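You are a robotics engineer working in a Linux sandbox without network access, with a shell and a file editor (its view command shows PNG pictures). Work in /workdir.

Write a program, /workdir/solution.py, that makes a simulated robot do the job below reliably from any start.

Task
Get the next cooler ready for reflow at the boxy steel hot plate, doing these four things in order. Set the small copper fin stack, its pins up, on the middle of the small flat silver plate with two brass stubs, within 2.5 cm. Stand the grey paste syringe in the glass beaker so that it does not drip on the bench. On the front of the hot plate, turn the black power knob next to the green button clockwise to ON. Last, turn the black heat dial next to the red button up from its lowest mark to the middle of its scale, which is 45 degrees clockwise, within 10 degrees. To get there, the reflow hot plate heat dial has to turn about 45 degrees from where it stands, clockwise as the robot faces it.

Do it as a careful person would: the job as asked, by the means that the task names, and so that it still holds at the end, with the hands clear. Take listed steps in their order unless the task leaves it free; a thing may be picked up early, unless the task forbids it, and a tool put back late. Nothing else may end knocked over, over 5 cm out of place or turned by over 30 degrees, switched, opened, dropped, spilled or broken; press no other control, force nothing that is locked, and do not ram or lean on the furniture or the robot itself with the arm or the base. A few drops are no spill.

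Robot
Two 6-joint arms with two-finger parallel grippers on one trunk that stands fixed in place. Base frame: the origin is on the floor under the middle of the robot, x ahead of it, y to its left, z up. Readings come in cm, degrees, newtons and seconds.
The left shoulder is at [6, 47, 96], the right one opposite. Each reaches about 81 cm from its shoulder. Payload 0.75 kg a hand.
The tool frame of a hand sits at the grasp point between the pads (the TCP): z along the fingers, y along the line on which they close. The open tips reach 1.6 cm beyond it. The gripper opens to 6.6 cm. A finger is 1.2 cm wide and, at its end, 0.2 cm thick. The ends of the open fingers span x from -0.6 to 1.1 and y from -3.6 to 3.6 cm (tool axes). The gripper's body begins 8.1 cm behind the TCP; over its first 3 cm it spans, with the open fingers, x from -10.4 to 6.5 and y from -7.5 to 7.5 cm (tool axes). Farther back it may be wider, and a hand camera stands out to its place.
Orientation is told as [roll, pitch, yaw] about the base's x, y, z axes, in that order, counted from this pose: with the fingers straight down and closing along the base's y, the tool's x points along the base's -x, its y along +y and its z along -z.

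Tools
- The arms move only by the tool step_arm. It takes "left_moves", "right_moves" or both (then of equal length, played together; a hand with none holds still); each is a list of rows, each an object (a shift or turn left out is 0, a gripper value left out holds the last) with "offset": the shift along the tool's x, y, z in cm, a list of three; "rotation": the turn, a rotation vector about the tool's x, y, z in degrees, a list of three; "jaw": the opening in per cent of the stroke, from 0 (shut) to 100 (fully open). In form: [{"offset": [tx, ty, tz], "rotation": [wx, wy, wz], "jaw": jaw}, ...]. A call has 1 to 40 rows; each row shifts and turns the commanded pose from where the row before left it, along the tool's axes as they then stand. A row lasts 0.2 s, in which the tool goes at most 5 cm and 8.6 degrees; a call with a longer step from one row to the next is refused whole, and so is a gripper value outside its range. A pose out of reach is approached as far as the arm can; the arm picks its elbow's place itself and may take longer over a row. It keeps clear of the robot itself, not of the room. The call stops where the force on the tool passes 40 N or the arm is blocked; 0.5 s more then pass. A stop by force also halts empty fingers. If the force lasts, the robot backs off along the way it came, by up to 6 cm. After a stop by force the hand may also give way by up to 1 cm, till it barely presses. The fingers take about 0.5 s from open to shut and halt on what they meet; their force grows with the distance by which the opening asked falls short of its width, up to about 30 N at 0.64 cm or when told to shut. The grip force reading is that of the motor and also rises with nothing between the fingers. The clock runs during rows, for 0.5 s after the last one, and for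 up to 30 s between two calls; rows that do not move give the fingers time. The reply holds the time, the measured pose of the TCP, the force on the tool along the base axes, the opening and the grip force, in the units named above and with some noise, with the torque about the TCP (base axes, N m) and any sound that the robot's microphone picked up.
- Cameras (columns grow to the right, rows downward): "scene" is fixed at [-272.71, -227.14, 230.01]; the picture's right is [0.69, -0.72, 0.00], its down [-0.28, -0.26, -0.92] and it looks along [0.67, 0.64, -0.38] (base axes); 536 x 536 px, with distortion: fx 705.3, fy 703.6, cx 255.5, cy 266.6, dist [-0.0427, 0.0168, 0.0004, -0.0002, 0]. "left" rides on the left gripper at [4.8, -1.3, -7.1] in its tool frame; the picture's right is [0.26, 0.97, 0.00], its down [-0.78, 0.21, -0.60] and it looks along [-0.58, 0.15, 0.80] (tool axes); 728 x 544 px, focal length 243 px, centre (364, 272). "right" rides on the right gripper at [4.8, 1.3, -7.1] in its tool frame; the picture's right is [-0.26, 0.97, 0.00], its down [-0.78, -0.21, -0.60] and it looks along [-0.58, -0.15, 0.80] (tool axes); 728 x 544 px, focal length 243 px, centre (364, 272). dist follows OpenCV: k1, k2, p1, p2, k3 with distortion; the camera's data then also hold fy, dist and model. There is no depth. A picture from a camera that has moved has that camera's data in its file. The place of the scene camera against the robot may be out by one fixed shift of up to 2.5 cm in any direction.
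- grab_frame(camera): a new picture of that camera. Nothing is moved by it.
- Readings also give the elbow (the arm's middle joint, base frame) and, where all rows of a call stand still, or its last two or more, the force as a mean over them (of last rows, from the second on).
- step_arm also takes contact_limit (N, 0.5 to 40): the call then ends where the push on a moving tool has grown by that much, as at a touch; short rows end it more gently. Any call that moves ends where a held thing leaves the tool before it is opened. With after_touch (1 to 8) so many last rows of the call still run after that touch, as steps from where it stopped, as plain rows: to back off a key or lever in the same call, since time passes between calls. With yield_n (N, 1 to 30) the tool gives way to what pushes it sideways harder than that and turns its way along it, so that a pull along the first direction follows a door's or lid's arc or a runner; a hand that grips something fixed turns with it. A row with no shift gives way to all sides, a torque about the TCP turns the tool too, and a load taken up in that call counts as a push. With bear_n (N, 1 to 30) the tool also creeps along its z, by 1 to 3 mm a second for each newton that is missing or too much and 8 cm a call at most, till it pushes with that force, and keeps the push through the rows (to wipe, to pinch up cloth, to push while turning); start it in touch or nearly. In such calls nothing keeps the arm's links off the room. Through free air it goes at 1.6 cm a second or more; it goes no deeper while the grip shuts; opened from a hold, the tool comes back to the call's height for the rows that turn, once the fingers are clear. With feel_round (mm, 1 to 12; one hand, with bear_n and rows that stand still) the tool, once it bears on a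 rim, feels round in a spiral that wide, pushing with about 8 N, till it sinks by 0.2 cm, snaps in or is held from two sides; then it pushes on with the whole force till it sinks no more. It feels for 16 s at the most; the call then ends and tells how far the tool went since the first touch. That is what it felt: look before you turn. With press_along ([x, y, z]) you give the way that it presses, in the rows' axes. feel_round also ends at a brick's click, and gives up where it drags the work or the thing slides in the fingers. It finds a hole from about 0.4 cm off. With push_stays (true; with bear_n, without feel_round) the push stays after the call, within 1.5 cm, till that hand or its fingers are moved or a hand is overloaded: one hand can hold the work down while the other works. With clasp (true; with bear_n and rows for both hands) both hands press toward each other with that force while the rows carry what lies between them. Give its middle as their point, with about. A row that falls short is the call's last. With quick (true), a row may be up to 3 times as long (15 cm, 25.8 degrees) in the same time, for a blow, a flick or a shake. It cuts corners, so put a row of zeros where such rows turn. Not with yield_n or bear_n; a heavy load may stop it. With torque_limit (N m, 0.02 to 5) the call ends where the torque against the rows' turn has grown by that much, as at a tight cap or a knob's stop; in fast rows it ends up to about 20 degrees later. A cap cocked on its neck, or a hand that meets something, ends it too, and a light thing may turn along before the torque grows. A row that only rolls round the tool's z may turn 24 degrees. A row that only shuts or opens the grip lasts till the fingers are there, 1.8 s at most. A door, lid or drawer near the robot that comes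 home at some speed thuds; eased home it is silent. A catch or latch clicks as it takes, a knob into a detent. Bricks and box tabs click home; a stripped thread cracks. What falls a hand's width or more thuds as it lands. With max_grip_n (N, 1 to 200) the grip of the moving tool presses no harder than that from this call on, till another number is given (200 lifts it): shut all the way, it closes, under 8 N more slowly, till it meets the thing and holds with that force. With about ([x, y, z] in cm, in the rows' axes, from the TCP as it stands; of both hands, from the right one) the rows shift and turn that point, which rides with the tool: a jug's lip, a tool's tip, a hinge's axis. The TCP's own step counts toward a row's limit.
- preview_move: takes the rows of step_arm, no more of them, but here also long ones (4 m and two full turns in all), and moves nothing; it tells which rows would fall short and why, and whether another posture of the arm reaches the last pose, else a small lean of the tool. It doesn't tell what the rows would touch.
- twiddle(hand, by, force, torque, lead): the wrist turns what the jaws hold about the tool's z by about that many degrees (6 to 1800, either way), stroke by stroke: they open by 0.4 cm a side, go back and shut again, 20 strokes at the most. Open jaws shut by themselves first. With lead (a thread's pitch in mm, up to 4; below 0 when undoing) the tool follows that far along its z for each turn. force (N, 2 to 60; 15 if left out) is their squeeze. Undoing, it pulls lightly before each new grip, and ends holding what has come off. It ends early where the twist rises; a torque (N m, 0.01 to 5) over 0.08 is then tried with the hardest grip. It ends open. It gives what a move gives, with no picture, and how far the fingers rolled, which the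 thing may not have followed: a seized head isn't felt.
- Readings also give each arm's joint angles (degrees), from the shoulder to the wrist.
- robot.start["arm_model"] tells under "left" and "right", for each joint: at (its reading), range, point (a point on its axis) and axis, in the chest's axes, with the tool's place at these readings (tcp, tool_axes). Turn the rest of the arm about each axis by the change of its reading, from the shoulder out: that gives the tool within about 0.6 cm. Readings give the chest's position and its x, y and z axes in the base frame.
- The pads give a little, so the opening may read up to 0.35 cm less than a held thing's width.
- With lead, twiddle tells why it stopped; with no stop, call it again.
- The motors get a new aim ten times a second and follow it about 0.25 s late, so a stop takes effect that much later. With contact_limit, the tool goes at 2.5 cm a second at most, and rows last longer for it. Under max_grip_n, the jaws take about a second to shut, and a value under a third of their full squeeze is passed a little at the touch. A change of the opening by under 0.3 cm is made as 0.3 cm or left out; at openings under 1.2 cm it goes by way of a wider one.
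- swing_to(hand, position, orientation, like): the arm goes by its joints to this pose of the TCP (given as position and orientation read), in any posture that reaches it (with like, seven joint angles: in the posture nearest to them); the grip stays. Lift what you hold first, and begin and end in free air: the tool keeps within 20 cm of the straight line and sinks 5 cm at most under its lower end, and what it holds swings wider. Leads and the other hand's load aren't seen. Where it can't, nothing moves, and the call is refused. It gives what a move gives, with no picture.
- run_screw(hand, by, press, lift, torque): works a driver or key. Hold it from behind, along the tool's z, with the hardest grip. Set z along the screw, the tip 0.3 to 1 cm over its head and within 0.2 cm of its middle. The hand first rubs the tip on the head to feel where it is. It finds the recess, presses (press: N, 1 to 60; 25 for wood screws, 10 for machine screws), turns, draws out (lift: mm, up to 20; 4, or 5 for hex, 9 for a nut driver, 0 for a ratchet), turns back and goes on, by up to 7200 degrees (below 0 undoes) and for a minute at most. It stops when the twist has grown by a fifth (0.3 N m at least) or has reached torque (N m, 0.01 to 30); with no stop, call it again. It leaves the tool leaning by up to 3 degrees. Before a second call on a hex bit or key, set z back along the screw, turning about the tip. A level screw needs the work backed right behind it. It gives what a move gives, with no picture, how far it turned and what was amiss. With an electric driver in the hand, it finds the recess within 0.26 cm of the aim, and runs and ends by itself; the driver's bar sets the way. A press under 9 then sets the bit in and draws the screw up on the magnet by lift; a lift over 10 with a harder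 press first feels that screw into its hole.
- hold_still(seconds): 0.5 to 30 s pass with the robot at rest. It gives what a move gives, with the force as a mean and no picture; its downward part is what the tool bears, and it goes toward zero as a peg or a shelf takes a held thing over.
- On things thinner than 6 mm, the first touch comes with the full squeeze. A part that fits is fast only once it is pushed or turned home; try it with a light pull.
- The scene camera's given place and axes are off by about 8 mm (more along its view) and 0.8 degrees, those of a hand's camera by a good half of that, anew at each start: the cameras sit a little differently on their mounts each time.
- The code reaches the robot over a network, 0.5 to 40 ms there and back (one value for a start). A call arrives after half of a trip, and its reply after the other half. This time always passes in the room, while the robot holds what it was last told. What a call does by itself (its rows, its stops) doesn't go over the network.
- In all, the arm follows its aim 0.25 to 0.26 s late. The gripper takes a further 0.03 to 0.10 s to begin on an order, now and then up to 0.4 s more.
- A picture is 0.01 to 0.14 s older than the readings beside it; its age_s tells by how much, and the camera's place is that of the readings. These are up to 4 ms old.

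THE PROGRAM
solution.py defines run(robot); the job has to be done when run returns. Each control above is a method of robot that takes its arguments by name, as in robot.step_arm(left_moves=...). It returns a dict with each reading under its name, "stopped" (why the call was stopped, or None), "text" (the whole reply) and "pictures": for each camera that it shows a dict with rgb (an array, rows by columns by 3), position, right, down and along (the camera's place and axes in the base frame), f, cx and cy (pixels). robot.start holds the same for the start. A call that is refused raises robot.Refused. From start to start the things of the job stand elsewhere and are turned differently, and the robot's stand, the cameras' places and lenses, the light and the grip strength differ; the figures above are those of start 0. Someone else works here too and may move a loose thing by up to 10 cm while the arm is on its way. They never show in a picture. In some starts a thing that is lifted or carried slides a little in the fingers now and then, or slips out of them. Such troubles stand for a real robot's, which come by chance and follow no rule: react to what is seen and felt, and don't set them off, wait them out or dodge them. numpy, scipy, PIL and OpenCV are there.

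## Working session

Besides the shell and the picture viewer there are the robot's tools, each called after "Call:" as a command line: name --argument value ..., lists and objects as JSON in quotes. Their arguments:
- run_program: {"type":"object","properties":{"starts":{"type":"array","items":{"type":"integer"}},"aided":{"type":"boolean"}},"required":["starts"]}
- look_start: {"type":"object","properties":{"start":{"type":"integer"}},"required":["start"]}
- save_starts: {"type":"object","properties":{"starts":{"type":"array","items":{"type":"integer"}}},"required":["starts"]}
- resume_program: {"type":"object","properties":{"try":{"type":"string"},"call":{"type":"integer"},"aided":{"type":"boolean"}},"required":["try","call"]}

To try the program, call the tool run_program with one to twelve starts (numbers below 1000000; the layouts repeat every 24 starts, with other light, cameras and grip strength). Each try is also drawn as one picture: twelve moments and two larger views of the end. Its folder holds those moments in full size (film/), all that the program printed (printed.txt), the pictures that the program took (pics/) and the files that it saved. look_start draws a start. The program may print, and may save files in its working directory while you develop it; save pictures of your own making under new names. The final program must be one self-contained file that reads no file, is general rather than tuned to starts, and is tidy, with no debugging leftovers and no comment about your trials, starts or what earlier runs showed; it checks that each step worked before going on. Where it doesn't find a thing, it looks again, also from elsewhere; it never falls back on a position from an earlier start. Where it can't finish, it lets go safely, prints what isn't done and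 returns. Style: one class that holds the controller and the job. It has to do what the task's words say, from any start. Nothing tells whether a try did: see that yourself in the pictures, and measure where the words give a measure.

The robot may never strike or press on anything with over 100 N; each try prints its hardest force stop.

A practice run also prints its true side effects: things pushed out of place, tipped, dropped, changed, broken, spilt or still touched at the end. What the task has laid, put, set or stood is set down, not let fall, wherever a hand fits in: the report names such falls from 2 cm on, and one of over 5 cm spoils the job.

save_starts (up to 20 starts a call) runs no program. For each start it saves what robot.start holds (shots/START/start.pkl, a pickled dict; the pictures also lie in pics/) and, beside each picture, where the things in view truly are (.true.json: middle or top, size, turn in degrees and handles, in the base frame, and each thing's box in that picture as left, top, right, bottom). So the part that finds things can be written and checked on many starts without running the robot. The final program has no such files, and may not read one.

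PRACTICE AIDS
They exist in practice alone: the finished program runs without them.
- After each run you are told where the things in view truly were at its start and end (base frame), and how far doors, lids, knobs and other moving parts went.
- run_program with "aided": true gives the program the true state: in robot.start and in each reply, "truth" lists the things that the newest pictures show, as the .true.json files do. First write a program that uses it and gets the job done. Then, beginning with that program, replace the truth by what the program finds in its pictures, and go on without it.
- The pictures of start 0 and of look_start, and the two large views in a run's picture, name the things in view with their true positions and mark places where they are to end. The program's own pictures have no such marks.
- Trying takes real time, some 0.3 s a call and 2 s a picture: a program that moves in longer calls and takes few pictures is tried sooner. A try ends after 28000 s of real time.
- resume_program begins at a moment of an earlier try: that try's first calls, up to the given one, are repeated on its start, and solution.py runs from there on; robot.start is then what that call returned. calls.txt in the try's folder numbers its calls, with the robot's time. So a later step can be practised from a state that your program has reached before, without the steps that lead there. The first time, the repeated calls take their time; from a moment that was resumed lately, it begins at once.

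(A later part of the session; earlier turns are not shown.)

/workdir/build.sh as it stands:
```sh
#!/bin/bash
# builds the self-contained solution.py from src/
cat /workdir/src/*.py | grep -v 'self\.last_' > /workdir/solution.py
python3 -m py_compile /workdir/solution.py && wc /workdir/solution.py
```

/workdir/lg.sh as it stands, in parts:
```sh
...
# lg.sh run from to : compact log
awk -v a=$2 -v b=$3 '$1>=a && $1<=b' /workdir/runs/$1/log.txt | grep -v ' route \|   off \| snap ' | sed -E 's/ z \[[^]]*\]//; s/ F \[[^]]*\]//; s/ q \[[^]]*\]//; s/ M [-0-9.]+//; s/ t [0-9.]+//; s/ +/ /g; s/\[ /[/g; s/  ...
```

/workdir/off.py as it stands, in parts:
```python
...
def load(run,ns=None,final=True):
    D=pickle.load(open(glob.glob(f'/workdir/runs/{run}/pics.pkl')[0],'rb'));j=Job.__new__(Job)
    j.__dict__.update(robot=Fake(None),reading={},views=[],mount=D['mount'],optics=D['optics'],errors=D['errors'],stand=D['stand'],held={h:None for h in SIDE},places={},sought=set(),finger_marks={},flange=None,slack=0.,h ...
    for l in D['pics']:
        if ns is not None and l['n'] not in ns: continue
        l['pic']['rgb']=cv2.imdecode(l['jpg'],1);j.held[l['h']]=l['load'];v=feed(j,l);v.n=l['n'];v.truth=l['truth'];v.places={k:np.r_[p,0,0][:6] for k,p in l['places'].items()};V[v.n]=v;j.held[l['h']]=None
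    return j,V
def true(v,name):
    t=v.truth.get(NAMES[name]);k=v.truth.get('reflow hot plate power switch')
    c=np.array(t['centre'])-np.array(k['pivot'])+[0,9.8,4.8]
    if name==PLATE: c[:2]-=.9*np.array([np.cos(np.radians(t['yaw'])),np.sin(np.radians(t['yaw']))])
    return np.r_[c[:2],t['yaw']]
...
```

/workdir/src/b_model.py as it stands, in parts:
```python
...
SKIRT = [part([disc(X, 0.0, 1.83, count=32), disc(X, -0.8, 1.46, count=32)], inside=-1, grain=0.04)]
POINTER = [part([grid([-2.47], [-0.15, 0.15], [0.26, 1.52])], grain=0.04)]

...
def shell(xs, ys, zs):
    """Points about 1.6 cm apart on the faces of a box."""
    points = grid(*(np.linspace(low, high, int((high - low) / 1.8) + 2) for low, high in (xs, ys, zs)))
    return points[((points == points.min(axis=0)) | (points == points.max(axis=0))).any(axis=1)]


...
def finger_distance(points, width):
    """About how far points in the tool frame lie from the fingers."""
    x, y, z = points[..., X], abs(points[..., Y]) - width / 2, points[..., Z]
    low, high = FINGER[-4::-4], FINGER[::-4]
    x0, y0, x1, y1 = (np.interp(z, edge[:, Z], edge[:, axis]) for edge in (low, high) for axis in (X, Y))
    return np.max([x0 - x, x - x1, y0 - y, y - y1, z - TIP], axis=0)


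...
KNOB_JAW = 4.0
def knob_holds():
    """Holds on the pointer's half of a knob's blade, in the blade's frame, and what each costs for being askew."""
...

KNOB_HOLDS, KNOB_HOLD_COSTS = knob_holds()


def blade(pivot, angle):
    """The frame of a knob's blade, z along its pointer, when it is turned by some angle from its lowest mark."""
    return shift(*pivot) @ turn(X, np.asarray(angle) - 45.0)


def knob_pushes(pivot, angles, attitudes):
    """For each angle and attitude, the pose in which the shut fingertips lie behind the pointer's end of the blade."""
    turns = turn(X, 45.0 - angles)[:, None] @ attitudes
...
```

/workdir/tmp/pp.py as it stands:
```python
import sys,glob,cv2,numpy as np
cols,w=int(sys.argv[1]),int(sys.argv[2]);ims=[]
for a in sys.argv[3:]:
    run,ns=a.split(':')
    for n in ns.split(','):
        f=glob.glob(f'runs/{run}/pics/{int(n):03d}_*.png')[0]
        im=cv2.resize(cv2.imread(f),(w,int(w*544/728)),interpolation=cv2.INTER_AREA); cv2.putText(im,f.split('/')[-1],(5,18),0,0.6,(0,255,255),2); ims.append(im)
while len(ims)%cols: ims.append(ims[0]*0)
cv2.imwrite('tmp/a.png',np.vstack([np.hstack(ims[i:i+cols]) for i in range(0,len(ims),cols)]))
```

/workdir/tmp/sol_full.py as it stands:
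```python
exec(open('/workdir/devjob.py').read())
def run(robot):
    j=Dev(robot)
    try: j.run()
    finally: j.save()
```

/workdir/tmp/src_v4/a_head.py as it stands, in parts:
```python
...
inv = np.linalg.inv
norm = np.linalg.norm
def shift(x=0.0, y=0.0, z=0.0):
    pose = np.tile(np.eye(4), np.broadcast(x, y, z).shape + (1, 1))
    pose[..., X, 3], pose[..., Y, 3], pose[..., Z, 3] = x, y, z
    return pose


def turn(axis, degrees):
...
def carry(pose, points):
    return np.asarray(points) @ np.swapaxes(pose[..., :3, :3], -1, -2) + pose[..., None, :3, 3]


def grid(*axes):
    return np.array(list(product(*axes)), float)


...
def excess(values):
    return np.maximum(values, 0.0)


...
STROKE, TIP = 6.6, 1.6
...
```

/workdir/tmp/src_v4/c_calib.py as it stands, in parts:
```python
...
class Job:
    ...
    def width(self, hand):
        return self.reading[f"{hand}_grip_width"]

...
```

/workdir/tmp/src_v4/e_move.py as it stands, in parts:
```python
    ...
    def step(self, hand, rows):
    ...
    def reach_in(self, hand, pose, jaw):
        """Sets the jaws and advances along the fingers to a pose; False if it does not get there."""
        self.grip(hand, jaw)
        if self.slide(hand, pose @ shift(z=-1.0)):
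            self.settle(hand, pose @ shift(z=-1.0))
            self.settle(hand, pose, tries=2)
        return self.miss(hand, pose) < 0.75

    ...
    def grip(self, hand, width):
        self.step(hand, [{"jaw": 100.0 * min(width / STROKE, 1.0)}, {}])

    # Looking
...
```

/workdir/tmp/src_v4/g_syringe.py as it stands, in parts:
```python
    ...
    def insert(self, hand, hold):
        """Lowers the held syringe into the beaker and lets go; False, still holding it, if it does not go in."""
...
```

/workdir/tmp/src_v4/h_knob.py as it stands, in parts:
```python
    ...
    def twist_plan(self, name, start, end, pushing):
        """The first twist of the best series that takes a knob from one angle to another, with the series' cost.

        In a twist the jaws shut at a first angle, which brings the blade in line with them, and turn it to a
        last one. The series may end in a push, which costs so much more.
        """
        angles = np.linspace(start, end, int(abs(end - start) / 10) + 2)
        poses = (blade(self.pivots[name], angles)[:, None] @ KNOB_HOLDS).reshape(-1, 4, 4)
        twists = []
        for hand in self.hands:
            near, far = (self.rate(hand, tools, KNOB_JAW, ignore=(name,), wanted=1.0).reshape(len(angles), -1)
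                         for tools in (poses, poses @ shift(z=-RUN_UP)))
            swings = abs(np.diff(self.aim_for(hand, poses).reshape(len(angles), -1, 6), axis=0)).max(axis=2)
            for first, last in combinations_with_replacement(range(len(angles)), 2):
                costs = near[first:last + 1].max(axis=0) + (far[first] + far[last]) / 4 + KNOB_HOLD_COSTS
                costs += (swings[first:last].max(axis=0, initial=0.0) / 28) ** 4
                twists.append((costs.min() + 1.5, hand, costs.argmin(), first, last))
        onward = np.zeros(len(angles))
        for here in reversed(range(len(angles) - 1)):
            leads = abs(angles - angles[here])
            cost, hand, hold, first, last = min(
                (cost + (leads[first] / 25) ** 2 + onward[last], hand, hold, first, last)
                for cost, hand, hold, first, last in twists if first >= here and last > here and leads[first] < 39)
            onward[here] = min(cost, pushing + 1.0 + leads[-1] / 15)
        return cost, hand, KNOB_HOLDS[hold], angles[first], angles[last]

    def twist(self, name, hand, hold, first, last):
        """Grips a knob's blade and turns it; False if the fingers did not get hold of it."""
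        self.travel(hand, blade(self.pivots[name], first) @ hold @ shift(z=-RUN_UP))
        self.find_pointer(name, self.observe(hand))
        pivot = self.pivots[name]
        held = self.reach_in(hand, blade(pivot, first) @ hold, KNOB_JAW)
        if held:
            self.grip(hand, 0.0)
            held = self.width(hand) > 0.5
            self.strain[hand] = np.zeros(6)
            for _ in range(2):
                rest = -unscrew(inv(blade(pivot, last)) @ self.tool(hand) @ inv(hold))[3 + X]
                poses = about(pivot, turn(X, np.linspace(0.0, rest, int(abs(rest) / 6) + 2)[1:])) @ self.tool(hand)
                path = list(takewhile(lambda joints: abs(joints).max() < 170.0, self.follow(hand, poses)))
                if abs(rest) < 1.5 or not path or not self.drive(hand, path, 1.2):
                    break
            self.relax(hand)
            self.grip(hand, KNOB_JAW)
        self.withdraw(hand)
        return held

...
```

```bash
cd /workdir && awk '$2>335' runs/043_start153/calls.txt | tr '\n' ';' | sed 's/ s step_arm//g'; echo; ls runs/043_start153/pics/*.png | tail -10; ls runs/043_start152/pics/*.png | tail -10;  awk '$2>270 && $2<320' runs/043_start155/calls.txt | tr '\n' ';' | sed 's/ s step_arm//g'; ls runs/043_start155/pics/*.png | tail -8; grep -l "limit at" runs/*/printed.txt | while read f; do grep -o "limit at [0-9]* N" $f | sort | uniq -c | tr '\n' ' '; echo $f; done | grep -v "^ *[0-9]* limit at 4[0-9] N runs"
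```

```text
176 335.8;177 336.6;178 337.7;179 338.8;180 339.8;181 340.7;182 341.7;183 342.8;184 343.5;185 343.5 s grab_frame;186 352.5;187 353.2;188 353.2 s grab_frame;189 356.5;190 357.3;191 358.0;192 358.8;193 359.5;194 360.2;195 361.0;196 361.7;197 362.4;198 363.3;199 364.0;200 365.7;201 366.4;202 368.2;203 369.5;204 370.3;205 371.2;206 372.1;207 373.1;208 374.2;209 374.9;210 374.9 s grab_frame;211 383.2;212 388.4;213 389.2;214 389.2 s grab_frame;215 391.8;216 392.7;217 393.5;218 394.2;219 395.1;220 395.9;221 397.0;222 397.7;223 398.9;224 400.2;225 401.1;226 402.1;227 403.0;228 404.2;229 404.9;230 404.9 s grab_frame;231 410.0;232 410.7;233 410.7 s grab_frame;234 414.3;235 415.0;236 415.8;237 416.6;238 417.4;239 418.3;240 419.1;241 420.2;242 420.9;243 422.0;244 423.4;245 424.5;246 425.5;247 426.4;248 427.6;249 428.3;250 428.3 s grab_frame;251 436.5;
runs/043_start153/pics/189_right.png
runs/043_start153/pics/194_left.png
runs/043_start153/pics/197_left.png
runs/043_start153/pics/218_left.png
runs/043_start153/pics/221_left.png
runs/043_start153/pics/244_left.png
runs/043_start153/pics/249_right.png
runs/043_start153/pics/266_right.png
runs/043_start153/pics/269_right.png
runs/043_start153/pics/287_right.png
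runs/043_start152/pics/100_left.png
runs/043_start152/pics/105_left.png
runs/043_start152/pics/124_left.png
runs/043_start152/pics/128_left.png
runs/043_start152/pics/132_left.png
runs/043_start152/pics/150_left.png
runs/043_start152/pics/154_left.png
runs/043_start152/pics/179_left.png
runs/043_start152/pics/182_left.png
runs/043_start152/pics/203_left.png
147 270.2;148 271.3;149 272.6;150 273.4;151 274.3;152 275.2;153 276.2;154 277.3;155 278.0;156 278.0 s grab_frame;157 284.2;158 284.9;159 284.9 s grab_frame;160 289.2;161 290.4;162 291.2;163 292.0;164 292.7;165 293.4;166 294.2;167 295.3;168 298.8;169 299.5;170 300.6;171 301.7;172 302.7;173 303.6;174 304.7;175 305.5;176 305.5 s grab_frame;177 316.5;runs/043_start155/pics/152_right.png
runs/043_start155/pics/156_right.png
runs/043_start155/pics/161_left.png
runs/043_start155/pics/183_left.png
runs/043_start155/pics/187_left.png
runs/043_start155/pics/205_left.png
runs/043_start155/pics/210_right.png
runs/043_start155/pics/229_right.png
      1 limit at 57 N runs/043_start153/printed.txt
```

```bash
cd /workdir && cp tmp/sol_full.py solution.py && python3 tmp/pp.py 3 520 043_start152:128,132 043_start153:221
```

```text
(no output)
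```

Call:
run_program --starts '[153,155]' --aided true

```text
start 153: the program ran to its end; ended at 380 s after 201 calls; force stops 1, the hardest at 40 N; side effects: none; picture: runs/044_start153/film.png
truly, at the start (base frame, cm): pasted fin stack middle [54.3, 9.9, 86.1], turned -179.0 degrees; dull cold plate middle [40.1, 20.4, 85.7], turned 157.0 degrees; paste syringe middle [37.3, 12.2, 85.9], turned 5.0 degrees; glass beaker middle [43.4, -9.5, 89.7], turned -94.0 degrees; reflow hot plate power switch middle [56.8, 14.8, 89.8], turned to 0.0 degrees (shut 0.0, open 90.0); reflow hot plate heat dial middle [56.8, -5.8, 91.0], turned to 0.0 degrees (shut 0.0, open 90.0); reflow hot plate stop button middle [57.3, 1.6, 89.8], slid to -0.0 (shut 0.0, open 0.4); contact thermometer middle [42.5, -26.5, 86.2], turned 70.0 degrees; reflow hot plate start button middle [57.3, 7.2, 89.8], slid to -0.0 (shut 0.0, open 0.4)
truly, at the end (base frame, cm): pasted fin stack middle [41.1, 19.8, 87.5], turned 172.0 degrees; dull cold plate middle [40.1, 20.4, 85.7], turned 157.0 degrees; paste syringe middle [43.5, -10.4, 90.7], turned 90.0 degrees; glass beaker middle [43.4, -9.4, 89.7], turned -93.0 degrees; reflow hot plate power switch middle [56.8, 14.8, 89.8], turned to 90.0 degrees (shut 0.0, open 90.0); reflow hot plate heat dial middle [56.8, -5.8, 91.0], turned to 45.4 degrees (shut 0.0, open 90.0); contact thermometer middle [42.5, -26.5, 86.2], turned 70.0 degrees; new filter cartridge middle [45.0, 62.0, 87.0], turned -87.0 degrees; fume extractor filter door middle [63.2, 59.5, 100.6], turned to 0.0 degrees (shut 0.0, open 110.0)
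truly, parts that move: reflow hot plate power switch turns from 0 (shut) to 90 (open) degrees: 0 at the start, 0 to 90 on the way, 90 at the end; reflow hot plate heat dial turns from 0 (shut) to 90 (open) degrees: 0 at the start, 0 to 45.4 on the way, 45.4 at the end; reflow hot plate stop button slides from 0 (shut) to 4 (open) mm: -0 at the start, -0 to -0 on the way, -0 at the end; reflow hot plate start button slides from 0 (shut) to 4 (open) mm: -0 at the start, -0 to -0 on the way, -0 at the end; fume extractor filter door turns from 0 (shut) to 110 (open) degrees: 0 at the start, 0 to 0 on the way, 0 at the end; soldering bench solder drawer slides from 0 (shut) to 384 (open) mm: 0 at the start, 0 to 0 on the way, 0 at the end; fume extractor power switch turns from 0 (shut) to 90 (open) degrees: 0 at the start, 0 to 0 on the way, 0 at the end
46 plan fin stack left 30 None 2.0
66 find cold plate 1 None true [-17.  15. 157.] 0.57
83 stack off by 0.3
87 plan syringe left 56 None 2.8
132 flange [-14.4 -16.8  10.7] 0.48 true [-14.4 -15.4   5.7  90.   72. ]
152 twist power knob left 28-92 cost 3.7 -> 90.0 True
At 326 s a move was stopped in row 1 (left hand): the force on the tool passed its limit at 40 N (the readings are from after the stop); the commanded pose is now the measured one.
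166 STOP stopped in row 1 (left hand): the force on the too P[ -3.4 -10.5   7.5]
174 twist heat dial left 36-45 cost 9.9 -> 30.9 True
198 twist heat dial right 45-45 cost 6.4 -> 45.4 True
201 real 392 s, cpu 130, clock 380, 254 MB

start 155: the program ran to its end; ended at 435 s after 233 calls; force stops 1, the hardest at 40 N; side effects: none; picture: runs/044_start155/film.png
truly, at the start (base frame, cm): pasted fin stack middle [50.1, 1.4, 86.1], turned -114.0 degrees; dull cold plate middle [38.5, 12.0, 85.7], turned 171.0 degrees; paste syringe middle [35.6, -4.7, 85.9], turned -47.0 degrees; glass beaker middle [34.4, -20.9, 89.7], turned 27.0 degrees; force stand middle [-148.1, -17.8, 97.5], turned -90.0 degrees; reflow hot plate power switch middle [56.8, 4.8, 89.8], turned to 0.0 degrees (shut 0.0, open 90.0); reflow hot plate heat dial middle [56.8, -15.8, 91.0], turned to 0.0 degrees (shut 0.0, open 90.0); contact thermometer middle [49.4, -28.6, 86.2], turned 70.0 degrees; reflow hot plate stop button middle [57.4, -8.4, 89.8], slid to -0.0 (shut 0.0, open 0.4); reflow hot plate start button middle [57.4, -2.7, 89.8], slid to -0.0 (shut 0.0, open 0.4)
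truly, at the end (base frame, cm): pasted fin stack middle [39.4, 11.8, 87.5], turned -10.0 degrees; dull cold plate middle [38.5, 12.0, 85.7], turned 171.0 degrees; paste syringe middle [34.5, -21.1, 90.7], turned 54.0 degrees; glass beaker middle [34.4, -20.9, 89.7], turned 27.0 degrees; force stand middle [-148.1, -17.8, 97.5], turned -90.0 degrees; reflow hot plate power switch middle [56.8, 4.8, 89.8], turned to 90.0 degrees (shut 0.0, open 90.0); reflow hot plate heat dial middle [56.8, -15.8, 91.0], turned to 45.4 degrees (shut 0.0, open 90.0); new filter cartridge middle [45.0, 52.0, 87.0], turned -87.0 degrees; contact thermometer middle [49.4, -28.6, 86.2], turned 70.0 degrees; fume extractor filter door middle [63.2, 49.5, 100.6], turned to 0.0 degrees (shut 0.0, open 110.0); fume extractor power switch middle [62.8, 56.0, 91.0], turned to 0.0 degrees (shut 0.0, open 90.0)
truly, parts that move: reflow hot plate power switch turns from 0 (shut) to 90 (open) degrees: 0 at the start, 0 to 90 on the way, 90 at the end; reflow hot plate heat dial turns from 0 (shut) to 90 (open) degrees: 0 at the start, 0 to 45.4 on the way, 45.4 at the end; reflow hot plate stop button slides from 0 (shut) to 4 (open) mm: -0 at the start, -0 to -0 on the way, -0 at the end; reflow hot plate start button slides from 0 (shut) to 4 (open) mm: -0 at the start, -0 to -0 on the way, -0 at the end; fume extractor filter door turns from 0 (shut) to 110 (open) degrees: 0 at the start, 0 to 0 on the way, 0 at the end; fume extractor power switch turns from 0 (shut) to 90 (open) degrees: 0 at the start, 0 to 0 on the way, 0 at the end; soldering bench solder drawer slides from 0 (shut) to 384 (open) mm: 0 at the start, 0 to 0 on the way, 0 at the end
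46 plan fin stack right 12 None 2.1
49 moved fin stack [-9.7  5.9  1.2] [-16.2   4.1   1.1] hand P[-9.4  2.5  7. ]
58 plan fin stack left 27 None 0.4
91 stack off by 0.1
95 plan syringe right 84 None 2.8
138 flange [-22.4 -15.6  10.7] 0.62 true [-23.4 -16.1   5.7  54.   90. ]
158 twist power knob left 9-46 cost 5.8 -> 43.7 True
At 342 s a move was stopped in row 19 (left hand): the force on the tool passed its limit at 40 N (the readings are from after the stop); the commanded pose is now the measured one.
173 STOP stopped in row 19 (left hand): the force on the to P[-3.   9.4  6.1]
180 twist power knob left 43-92 cost 3.5 -> 72.6 True
207 twist power knob left 82-92 cost 2.7 -> 90.0 True
230 twist heat dial right 0-45 cost 1.7 -> 45.4 True
233 real 443 s, cpu 150, clock 435, 254 MB
```

```bash
cd /workdir && ./build.sh; f(){ awk -v a=$2 -v b=$3 '$1>=a && $1<=b' runs/$1/log.txt | grep -v "  off \|route\|snap" | cut -c1-230 | sed -E 's/ +/ /g; s/\[ /[/g; s/ \]/]/g; s/ M [-0-9.]+//; s/ t [0-9.]+//; s/stopped in.*/STOP/'; }; f 044_start153 155 176; echo; f 044_start155 162 176
```

```text
 1584  9786 82173 /workdir/solution.py
155 left 14 p [-7.15 -7.62 11.43] z [0.67 -0.48 -0.57] q [51. 35.4 72.1 -34.6 22.6 52.8] F [2.6, -4.2, 5.9] w 6.59 0.1 S 0.0
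156 left 1 p [-7.15 -7.61 11.34] z [0.67 -0.48 -0.57] q [51. 35.4 72.2 -35. 22.4 53.2] F [1.8, -4.2, 6.3] w 6.59 0.1 S 0.0
157 pointer -0.6 true 0.0 0.84735537 0.6 [-0. 0.1 -0.6] [-0. 0.]
158 left 2 p [-7.1 -7.56 11.18] z [0.67 -0.48 -0.57] q [51. 35.5 72.4 -35.5 22.4 53.4] F [1.8, -2.7, 5.6] w 4.0 0.1 S 0.0
159 left 1 p [-6.71 -7.75 9.88] z [0.66 -0.47 -0.58] q [50.8 37.4 71.1 -35. 22.4 52.9] F [-14.5, 17.3, 0.3] w 4.0 0.1 S 0.0
160 left 1 p [-6.47 -8.05 10.42] z [0.66 -0.48 -0.57] q [50.6 37.6 70.1 -33.6 22.1 51.6] F [-14.5, 16.4, 0.9] w 4.0 0.1 S 0.0
161 left 1 p [-5.73 -8.55 10.02] z [0.66 -0.48 -0.57] q [50.4 39.6 67.3 -32.5 22.5 50.2] F [-14.5, 18.7, -1.0] w 4.0 0.1 S 0.0
162 left 2 p [-5.3 -8.99 8.98] z [0.66 -0.48 -0.57] q [50.4 41.8 65.2 -32.5 22.9 50.3] F [-14.5, 18.9, 0.4] w 4.0 0.0 S 0.0
163 left 1 p [-4.59 -9.53 8.58] z [0.66 -0.48 -0.57] q [50.1 44. 61.8 -30.3 23.7 48.] F [-15.9, 21.0, 0.3] w 4.0 0.0 S 0.0
164 left 1 p [-3.79 -9.91 8.01] z [0.66 -0.48 -0.58] q [49.7 46.4 58.5 -28.5 24.4 45.9] F [-17.8, 20.5, 0.0] w 4.0 0.0 S 0.0
165 left 1 p [-3.23 -10.29 7.46] z [0.66 -0.47 -0.58] q [49.6 48.5 55.4 -27.5 25.4 45.1] F [-26.2, 29.7, 3.4] w 4.02 0.6 S 0.1
166 left 2 p [-3.41 -10.54 7.54] z [0.66 -0.48 -0.58] q [49.8 48.6 55.2 -27.4 25.5 45.2] F [8.2, -12.3, 2.2] w 4.0 0.0 STOP
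166 ## STOP STOP
167 left 5 p [-3.07 -10.26 7.2] z [0.66 -0.37 -0.65] q [50.7 52.6 45.2 -25.3 38.4 36.4] F [-19.7, 26.1, -0.8] w 4.0 0.0 S 33.1
168 left 1 p [-3.03 -10.2 7.01] z [0.66 -0.38 -0.65] q [50.6 52.6 45.5 -25.1 38. 36.1] F [-0.4, -0.5, 3.0] w 4.0 0.0 S 30.9
169 left 2 p [-3.04 -10.11 6.91] z [0.66 -0.37 -0.66] q [50.5 52.7 45.4 -24.9 38.3 35.9] F [-11.6, 13.7, 0.2] w 4.0 0.0 S 30.9
170 left 4 p [-3.59 -9.34 8.13] z [0.66 -0.37 -0.65] q [50.6 49.1 50.1 -26.3 37.3 37.5] F [21.7, -26.4, -1.9] w 4.0 0.0 S 30.9
171 left 2 p [-5.06 -9.04 8.99] z [0.66 -0.37 -0.65] q [51.5 45.4 55.2 -27.5 36.4 39.3] F [19.5, -25.7, -0.1] w 4.0 0.0 S 30.9
172 left 2 p [-6.04 -8.52 10.33] z [0.66 -0.37 -0.65] q [52. 42.1 58.9 -28.3 36.3 40.3] F [18.7, -24.0, -0.8] w 4.0 0.0 S 30.9
173 left 2 p [-6.95 -7.83 11.06] z [0.66 -0.37 -0.65] q [52.3 39. 63.1 -29.9 35.4 42.4] F [18.7, -23.5, -0.1] w 4.0 0.0 S 30.9
174 left 2 p [-7.05 -7.85 11.03] z [0.66 -0.37 -0.65] q [52.5 39. 63.4 -30.5 35.3 43.2] F [17.5, -22.7, -1.1] w 6.59 0.1 S 30.9
174 ## twist heat dial left 36-45 cost 9.9 -> 30.9 True
175 left 1 p [-7.06 -7.85 11.04] z [0.66 -0.37 -0.65] q [52.5 38.9 63.4 -30.5 35.3 43.2] F [17.1, -21.3, -0.2] w 6.59 0.0 S 30.9
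176 pointer 31.5 true 30.9 1.3174343 0.6 [0. 0.1 31.5] [-0. 0.]

162 left 1 p [-8.18 11.37 9.44] z [0.84 -0.24 -0.48] q [54.3 28.1 93.4 -87.4 32.5 106.2] F [10.5, -17.1, -5.4] w 6.6 0.0 S 43.7
163 pointer 44.0 true 43.7 1.1429174 0.7 [0. 0. 44.] [0. 0.]
164 left 2 p [-8.27 11.52 9.43] z [0.84 -0.23 -0.49] q [54.2 27.9 93.6 -86.8 32.4 105.7] F [7.0, -12.1, -6.9] w 4.0 0.1 S 43.7
165 left 3 p [-7.6 11.44 8.38] z [0.84 -0.23 -0.5] q [53.7 29.8 92.2 -86.6 32.2 105.1] F [-12.2, 13.0, 2.2] w 4.0 0.1 S 43.7
166 left 1 p [-7.4 11.25 8.75] z [0.84 -0.23 -0.49] q [53.7 29.9 91.5 -86.3 32.2 104.8] F [-10.3, 13.1, 3.9] w 4.0 0.0 S 43.7
167 left 1 p [-6.58 11.07 8.4] z [0.84 -0.24 -0.49] q [52.9 31.1 90.2 -87.2 31.2 105.3] F [-10.4, 12.6, 4.0] w 4.0 0.0 S 43.7
168 left 1 p [-5.66 10.68 7.84] z [0.84 -0.24 -0.49] q [52.2 33.1 87.6 -85.6 30.6 103.1] F [-11.9, 13.8, 2.7] w 4.0 0.0 S 43.7
169 left 1 p [-4.66 10.51 7.25] z [0.84 -0.23 -0.49] q [51.4 34.9 85.4 -85.2 30. 102.2] F [-12.2, 15.7, 3.3] w 4.0 0.0 S 43.7
170 left 1 p [-4.02 10.29 6.63] z [0.84 -0.24 -0.49] q [50.9 36.4 84.3 -86.7 29.3 103.3] F [-13.3, 13.3, 3.9] w 4.0 0.0 S 43.7
171 left 1 p [-3.23 9.97 6.16] z [0.84 -0.24 -0.49] q [50.4 38.2 81.8 -85. 28.8 101.6] F [-13.0, 14.5, 3.6] w 4.0 0.1 S 43.7
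172 left 2 p [-3.06 10.04 6.12] z [0.83 -0.24 -0.5] q [50.2 38.3 81.5 -84.3 28.8 100.9] F [-17.2, 19.0, 6.6] w 1.18 29.9 S 49.5
173 left 27 p [-3.04 9.42 6.07] z [0.83 0.06 -0.55] q [54.7 47.7 61.6 -65.1 53.2 57.5] F [4.3, -11.7, 0.4] w 1.1 29.9 STOP
173 ## STOP STOP
174 left 1 p [-3.05 9.42 6.08] z [0.83 0.06 -0.55] q [54.7 47.7 61.6 -65.1 53.2 57.5] F [4.7, -10.2, 0.9] w 1.1 30.3 S 72.6
175 left 2 p [-3.04 9.28 5.93] z [0.83 0.05 -0.55] q [54.7 47.7 61.8 -65. 52.4 57.6] F [8.1, -13.9, 0.6] w 4.0 0.1 S 72.6
176 left 3 p [-4. 9.26 6.7] z [0.83 0.05 -0.55] q [55.5 45.8 63.8 -65. 53. 58.1] F [16.5, -21.8, -6.3] w 4.0 0.1 S 72.6
```

View /workdir/tmp/a.png

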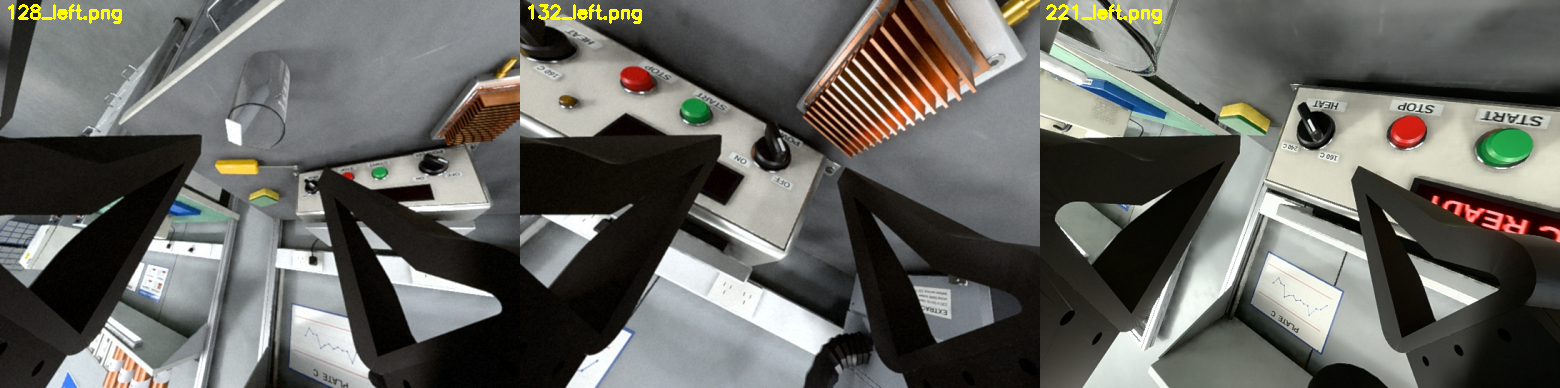

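```bash
cd /workdir && cat off.py | head -40; python3 - <<'E'
import cv2
im=cv2.imread('runs/043_start152/pics/132_left.png')[130:280,300:430]
im2=cv2.imread('runs/043_start153/pics/221_left.png')[110:260,320:450]
cv2.imwrite('tmp/a.png',cv2.resize(cv2.hconcat([im,im2]),None,fx=4,fy=4,interpolation=cv2.INTER_CUBIC))
E
grep -h "## twist" runs/*/log.txt | awk '{print $4,$6,$7}' | sort | uniq -c | sort -k1,1nr | head -30; python3 - <<'E'
import json,glob
d=json.load(open(sorted(glob.glob('/workdir/shots/*/pics/*scene.true.json'))[0]))
for t in (d if isinstance(d,list) else d.get('things',d)):
    if 'dial' in str(t)[:200]: print(t)
E
```

```text
import sys,pickle,time,glob; sys.path.insert(0,'/workdir')
SRC=''.join(open(f).read() for f in sorted(glob.glob('/workdir/src/*.py')))
exec(SRC)
class Fake:
    def __init__(s,start): s.start=start
    def grab_frame(s,camera): return {'pictures':{camera:s.pic}}
def feed(j,l):
    j.robot.pic=l['pic'];j.reading.update(l['read']);return j.snap(l['h'])
def draw(j,v,things,reach=2):
    im=(255*(np.clip(v.colour[:,:,::-1],0,255)/255)**.8).astype('u1')
    for parts,pose in things:
        m=j.trace(v,parts,pose,reach)
        for p,r in zip(j.project(v.hand,inv(pose)@j.camera(v),m[:,:3]),m): 
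            if 0<=p[0]<727 and 0<=p[1]<543: im[int(round(p[1])),int(round(p[0]))]=(0,255,0) if r[7]>.06 and abs(r[6])<1.2 else (0,0,255)
    return np.ascontiguousarray(im[::-1,::-1])
np.set_printoptions(linewidth=200,suppress=True,precision=2)
NAMES={STACK:'pasted fin stack',PLATE:'dull cold plate',SYRINGE:'paste syringe',BEAKER:'glass beaker'}
def load(run,ns=None,final=True):
    D=pickle.load(open(glob.glob(f'/workdir/runs/{run}/pics.pkl')[0],'rb'));j=Job.__new__(Job)
    j.__dict__.update(robot=Fake(None),reading={},views=[],mount=D['mount'],optics=D['optics'],errors=D['errors'],stand=D['stand'],held={h:None for h in SIDE},places={},sought=set(),finger_marks={},flange=None,slack=0.,hands=list(SIDE),strain={h:np.zeros(6) for h in SIDE},pivots=dict(KNOBS));V={}
    for l in D['pics']:
        if ns is not None and l['n'] not in ns: continue
        l['pic']['rgb']=cv2.imdecode(l['jpg'],1);j.held[l['h']]=l['load'];v=feed(j,l);v.n=l['n'];v.truth=l['truth'];v.places={k:np.r_[p,0,0][:6] for k,p in l['places'].items()};V[v.n]=v;j.held[l['h']]=None
    return j,V
def true(v,name):
    t=v.truth.get(NAMES[name]);k=v.truth.get('reflow hot plate power switch')
    c=np.array(t['centre'])-np.array(k['pivot'])+[0,9.8,4.8]
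    if name==PLATE: c[:2]-=.9*np.array([np.cos(np.radians(t['yaw'])),np.sin(np.radians(t['yaw']))])
    return np.r_[c[:2],t['yaw']]
def tile(ims,cols,out='/workdir/tmp/a.png',scale=1.):
    ims=list(ims)
    while len(ims)%cols: ims.append(ims[0]*0)
    cv2.imwrite(out,cv2.resize(np.vstack([np.hstack(ims[i:i+cols]) for i in range(0,len(ims),cols)]),None,fx=scale,fy=scale,interpolation=cv2.INTER_AREA))
def label(im,t): cv2.putText(im,str(t),(5,22),0,.7,(0,255,255),2);return im
     22 heat right 0-45
     17 power left 28-92
     10 heat right 9-45
      8 power left 18-55
      5 power left 9-46
      4 heat left 18-45
      4 heat right 18-45
      4 heat right 27-45
      4 heat right 45-45
      4 power left 37-92
      4 power right 28-64
      3 power left 18-92
      2 heat left 36-45
      2 heat right 36-45
      2 power left 18-46
      2 power left 28-55
      2 power left 42-92
      2 power left 43-92
      2 power right 18-55
      2 power right 18-92
      2 power right 75-92
      2 power right 83-92
      1 heat left 18-27
      1 heat left 26-36
      1 heat left 9-9
      1 heat right 50-45
      1 heat right 63-63
      1 power left 18-74
      1 power left 37-74
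      1 power left 46-92
{'name': 'reflow hot plate heat dial', 'centre': [66.8, -25.8, 91.0], 'handles': [[66.0, -25.8, 91.0]], 'moves': 'turns', 'axis': [1.0, 0.0, 0.0], 'pivot': [67.9, -25.8, 91.0], 'now': 0.0, 'shut_open': [0.0, 90.0], 'box': [422, 235, 429, 241]}
```

View /workdir/tmp/a.png

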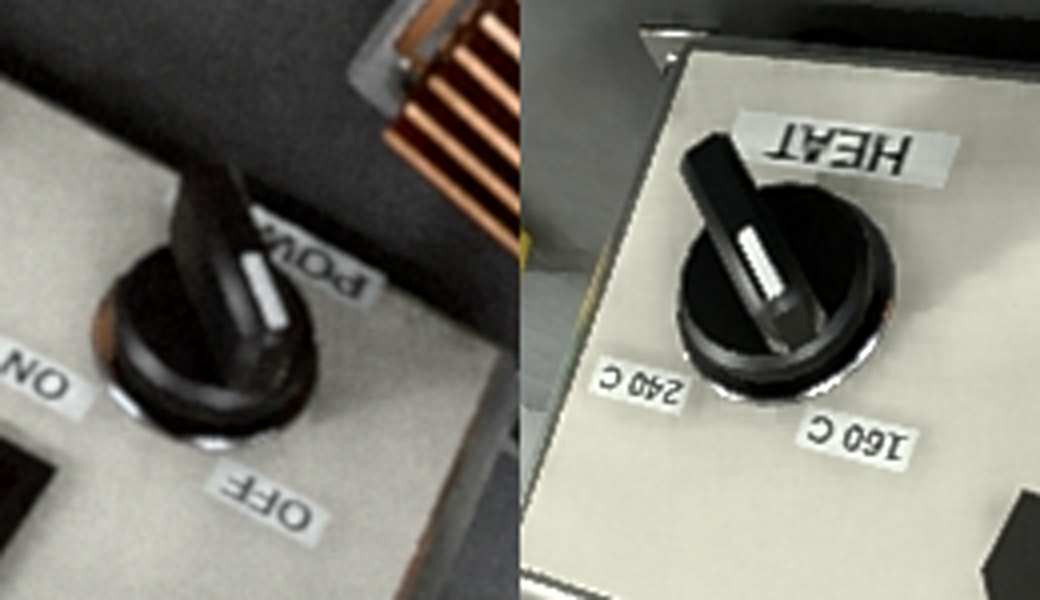

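```bash
cd /workdir && cat > tmp/knobgap.py <<'E'
exec(open('/workdir/off.py').read())
import re
# for each logged twist: the touch of the blade on the way in, against the planned gap
BL=shell((-2.45,-0.8),(-0.6,0.6),(-1.6,1.6))
BL=grid(np.linspace(-2.45,-0.8,6),[-0.6,0.6],np.linspace(-1.6,1.6,9))
def gap(lead,hold,jaw=4.0):
    return finger_distance(carry(inv(turn(X,lead)@hold@shift(z=-np.arange(0,2.6,.5))),BL),jaw).min()
rows=[]
for d in sorted(glob.glob('runs/*/log.txt')):
    L=open(d).read().split('\n')
    for i,l in enumerate(L):
        m=re.match(r'(\d+) ## twist (\w+) \w+ (\w+) (\d+)-(\d+) cost ([\d.]+)',l)
        if not m: continue
        k=i
        seq=[]
        while k>0 and not re.match(r'\d+ (## )?pointer',L[k]):
            k-=1
            mm=re.match(r'(\d+) \w+ \d+ p \[([^]]*)\] z \[([^]]*)\] q \[([^]]*)\] F \[([^]]*)\].* w ([\d.]+) ([\d.]+) t .*S ([-\d.]+)',L[k])
            if mm: seq.append((np.array(mm[3].split(),float),float(mm[6]),float(mm[7]),float(mm[8]),'stopped' in L[k],norm(np.array(mm[5].split(','),float))))
        seq=seq[::-1]
        ins=list(takewhile(lambda s:s[1]>3.5,seq))
        if len(ins)<2: continue
        a0=ins[0][3];first=float(m[4]);z=ins[-1][0] if len(ins)<len(seq) else ins[3][0]
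        Z_=(turn(X,first-45)@KNOB_HOLDS)[:,:3,2];h=np.argmin(norm(Z_-z,axis=1)+KNOB_HOLD_COSTS*1e-3)
        sk,ti,ro=grid(np.arange(-30,31,7.5),(15,20,25,30,40,50,60,70,80),(0,180))[h]
        rows.append((gap(first-a0,KNOB_HOLDS[h]),d.split('/')[1],m[2],m[3],a0,first,sk,ti,'dz %.2f'%norm(Z_[h]-z),'moved %.1f'%(ins[-1][3]-a0),'ff',max(s[2] for s in ins),'stop',any(s[4] for s in ins),'w',min(s[1] for s in seq)))
rows.sort()
for r in rows[:28]: print('%.2f'%r[0],*r[1:])
print(len(rows),np.percentile([r[0] for r in rows],[25,50,75]),np.percentile([r[-1] for r in rows],[5,25,50,75,95]))
print([('%.2f'%r[0],r[1],r[9],r[11]) for r in rows[28:] if r[11]>.35 or abs(float(r[9].split()[1]))>.3])
E
python3 tmp/knobgap.py
```

```text
-0.04 018_start33 heat left 0.0 36.0 -30.0 50.0 dz 0.01 moved -0.0 ff 0.8 stop True w 1.29
-0.04 044_start153 heat left 0.0 36.0 -30.0 50.0 dz 0.01 moved 30.9 ff 0.6 stop True w 4.0
0.15 025_start49 power left 45.4 83.0 -22.5 80.0 dz 0.00 moved 0.0 ff 0.2 stop False w 1.28
0.18 017_start10 power left 0.0 46.0 -15.0 80.0 dz 0.00 moved 0.0 ff 0.1 stop False w 1.39
0.39 022_start23 power left 0.0 37.0 -7.5 60.0 dz 0.00 moved 0.0 ff 0.1 stop False w 0.99
0.39 025_start47 power left 0.0 37.0 -7.5 60.0 dz 0.01 moved 0.0 ff 0.1 stop False w 1.04
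0.40 017_start11 power left 0.0 28.0 -15.0 60.0 dz 0.00 moved 0.0 ff 0.2 stop False w 1.15
0.40 017_start7 power left 0.0 37.0 -7.5 50.0 dz 0.00 moved 0.0 ff 0.1 stop False w 0.98
0.42 017_start5 power left 0.0 37.0 -7.5 70.0 dz 0.00 moved 0.0 ff 0.2 stop False w 0.99
0.42 022_start29 power left 0.0 37.0 -7.5 70.0 dz 0.00 moved 0.0 ff 0.2 stop False w 1.01
0.43 022_start36 power right 55.5 83.0 -15.0 40.0 dz 0.01 moved 0.0 ff 0.2 stop False w 1.14
0.53 018_start20 power left 52.5 63.0 -22.5 60.0 dz 0.00 moved 0.0 ff 0.1 stop False w 1.25
0.53 025_start52 heat right 0.0 36.0 22.5 25.0 dz 0.01 moved 0.1 ff 0.4 stop True w 1.18
0.53 042_start148 heat right 0.0 36.0 22.5 25.0 dz 0.01 moved 0.0 ff 0.2 stop True w 1.18
0.54 018_start13 power left 0.0 28.0 -7.5 70.0 dz 0.00 moved 0.0 ff 0.2 stop False w 0.99
0.54 022_start37 power left 0.0 28.0 -7.5 70.0 dz 0.00 moved 0.0 ff 0.1 stop False w 1.01
0.54 022_start26 power right 53.7 64.0 -22.5 60.0 dz 0.00 moved 0.0 ff 0.1 stop False w 1.23
0.55 029_start76 heat right 7.3 45.0 7.5 25.0 dz 0.01 moved 0.0 ff 0.1 stop False w 1.03
0.55 021_start43 power left 44.7 72.0 -7.5 70.0 dz 0.00 moved 0.0 ff 0.1 stop False w 0.99
0.56 025_start50 power right 54.0 63.0 -22.5 60.0 dz 0.00 moved 0.0 ff 0.1 stop False w 1.22
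0.57 025_start48 power right 63.5 83.0 -15.0 60.0 dz 0.00 moved 0.0 ff 0.2 stop False w 1.12
0.59 021_start39 power right 63.2 82.0 -15.0 60.0 dz 0.01 moved 0.0 ff 0.2 stop False w 1.12
0.63 017_start9 heat left 0.0 18.0 -15.0 40.0 dz 0.01 moved -0.0 ff 0.9 stop False w 1.16
0.65 017_start9 heat right 62.8 45.0 15.0 25.0 dz 0.00 moved 0.0 ff 0.1 stop False w 1.18
0.71 017_start9 heat left 26.2 26.0 -22.5 40.0 dz 0.01 moved -13.0 ff 0.4 stop False w 1.24
0.71 021_start39 power right 0.0 28.0 7.5 70.0 dz 0.00 moved 0.0 ff 0.1 stop False w 1.02
0.71 025_start24 power right 0.0 28.0 7.5 70.0 dz 0.01 moved 0.0 ff 0.1 stop False w 1.03
0.71 025_start48 power right 0.0 28.0 7.5 70.0 dz 0.01 moved 0.0 ff 0.2 stop False w 1.0
139 [0.72 0.93 1.16] [0.88 0.9  1.   1.03 1.22]
[]
```

```bash
cd /workdir && cat > tmp/ed.py <<'E'
import sys;sys.path.insert(0,'/workdir'); from sub import *
sub('''KNOB_HOLDS, KNOB_HOLD_COSTS = knob_holds()

''','''KNOB_HOLDS, KNOB_HOLD_COSTS = knob_holds()


def entry_costs(leads):
    """What it costs to come in with each hold at some angles ahead of the blade, more if a finger might graze it."""
    tools = turn(X, leads)[:, None, None] @ KNOB_HOLDS[:, None] @ shift(z=-np.arange(0.0, 2.6, 0.5))
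    gaps = finger_distance(carry(inv(tools), BLADE), KNOB_JAW).min(axis=(2, 3))
    return 30 * excess(0.5 - gaps) ** 2 + np.where(abs(leads) < 39, (leads / 25) ** 2, np.inf)[:, None]

''')
sub('''POINTER = [''','''BLADE = grid(np.linspace(-2.45, -0.8, 6), [-0.6, 0.6], np.linspace(-1.6, 1.6, 9))
POINTER = [''')
sub('''                twists.append((costs.min() + 1.5, hand, costs.argmin(), first, last))
        onward = np.zeros(len(angles))
        for here in reversed(range(len(angles) - 1)):
            leads = abs(angles - angles[here])
            cost, hand, hold, first, last = min(
                (cost + (leads[first] / 25) ** 2 + onward[last], hand, hold, first, last)
                for cost, hand, hold, first, last in twists if first >= here and last > here and leads[first] < 39)
            onward[here] = min(cost, pushing + 1.0 + leads[-1] / 15)
        return cost, hand, KNOB_HOLDS[hold], angles[first], angles[last]
''','''                twists.append((costs + 1.5, hand, first, last))
        entries, onward = entry_costs(angles - start), np.zeros(len(angles))
        for here in reversed(range(len(angles) - 1)):
            options = [(costs + entries[first - here] + onward[last], hand, first, last)
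                       for costs, hand, first, last in twists if first >= here and last > here]
            costs, hand, first, last = min(options, key=lambda option: option[0].min())
            onward[here] = min(costs.min(), pushing + 1.0 + abs(end - angles[here]) / 15)
        return costs.min(), hand, KNOB_HOLDS[costs.argmin()], angles[first], angles[last]
''')
sub('''        held = self.reach_in(hand, blade(pivot, first) @ hold, KNOB_JAW)
        if held:
            self.grip(hand, 0.0)
            held = self.width(hand) > 0.5
''','''        held = self.reach_in(hand, blade(pivot, first) @ hold, KNOB_JAW)
        if held:
            self.grip(hand, 0.0)
            held = 0.5 < self.width(hand) < 2.5
''')
sub('''        self.step(hand, [{"jaw": 100.0 * min(width / STROKE, 1.0)}, {}])
''','''        """Sets the jaws. A stop by force halts them too, so they are then told again."""
        rows = [{"jaw": 100.0 * min(width / STROKE, 1.0)}, {}]
        if not self.step(hand, rows):
            self.step(hand, rows)
''')
E
python3 tmp/ed.py && cat > tmp/knobcmp.py <<'E'
import glob,pickle,sys
import numpy as np
def env(d):
    g={};exec(''.join(open(f).read() for f in sorted(glob.glob(d+'/*.py'))),g);return g
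A,B=env('tmp/src_v4'),env('src')
S=A['grid'](np.arange(-30,31,7.5),(15,20,25,30,40,50,60,70,80),(0,180))
fs=[f for f in sorted(glob.glob('runs/0[2-4]*/heat.pkl')+glob.glob('runs/0[2-4]*/power.pkl')) if f>'runs/022']
for f in fs[int(sys.argv[1])::4]:
    out=[]
    for g in(A,B):
        j=g['Job'].__new__(g['Job']);j.__dict__.update(pickle.load(open(f,'rb')));j.places={k:np.r_[p,0,0][:6] for k,p in j.places.items()}
        j.__dict__.setdefault('slack',0.)
        name,goal,pu=('heat dial',45.,20.) if 'heat' in f else('power knob',92.,4.)
        c,h,hold,a,b=j.twist_plan(name,0.,goal,pu);i=abs(g['KNOB_HOLDS']-hold).sum((1,2)).argmin()
        out.append((round(c,1),h,S[i].tolist(),round(a),round(b)))
    if out[0][1:]!=out[1][1:] or abs(out[0][0]-out[1][0])>.5: print(f,*out)
print('n',len(fs[int(sys.argv[1])::4]))
E
nproc; for i in 0 1 2 3; do OMP_NUM_THREADS=1 timeout 550 python3 tmp/knobcmp.py $i > tmp/kc$i.txt 2>&1 & done; wait; cat tmp/kc?.txt
```

```text
2
runs/044_start153/heat.pkl (np.float64(9.9), 'left', [-30.0, 50.0, 0.0], 36, 45) (np.float64(11.6), 'left', [-7.5, 30.0, 0.0], 9, 9)
n 13
runs/022_start23/power.pkl (np.float64(5.0), 'left', [-7.5, 60.0, 0.0], 37, 92) (np.float64(5.0), 'left', [0.0, 60.0, 0.0], 28, 92)
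runs/022_start36/power.pkl (np.float64(9.3), 'left', [0.0, 50.0, 0.0], 28, 55) (np.float64(9.3), 'left', [0.0, 50.0, 0.0], 28, 64)
n 13
n 13
runs/022_start29/power.pkl (np.float64(4.5), 'left', [-7.5, 70.0, 0.0], 37, 92) (np.float64(4.6), 'left', [7.5, 60.0, 0.0], 9, 46)
runs/025_start47/power.pkl (np.float64(5.0), 'left', [-7.5, 60.0, 0.0], 37, 92) (np.float64(5.0), 'left', [0.0, 60.0, 0.0], 28, 92)
runs/025_start49/power.pkl (np.float64(11.7), 'left', [0.0, 70.0, 0.0], 18, 46) (np.float64(12.2), 'left', [0.0, 60.0, 0.0], 18, 28)
n 13
```

```bash
cd /workdir && cp tmp/sol_full.py solution.py
```

```text
(no output)
```

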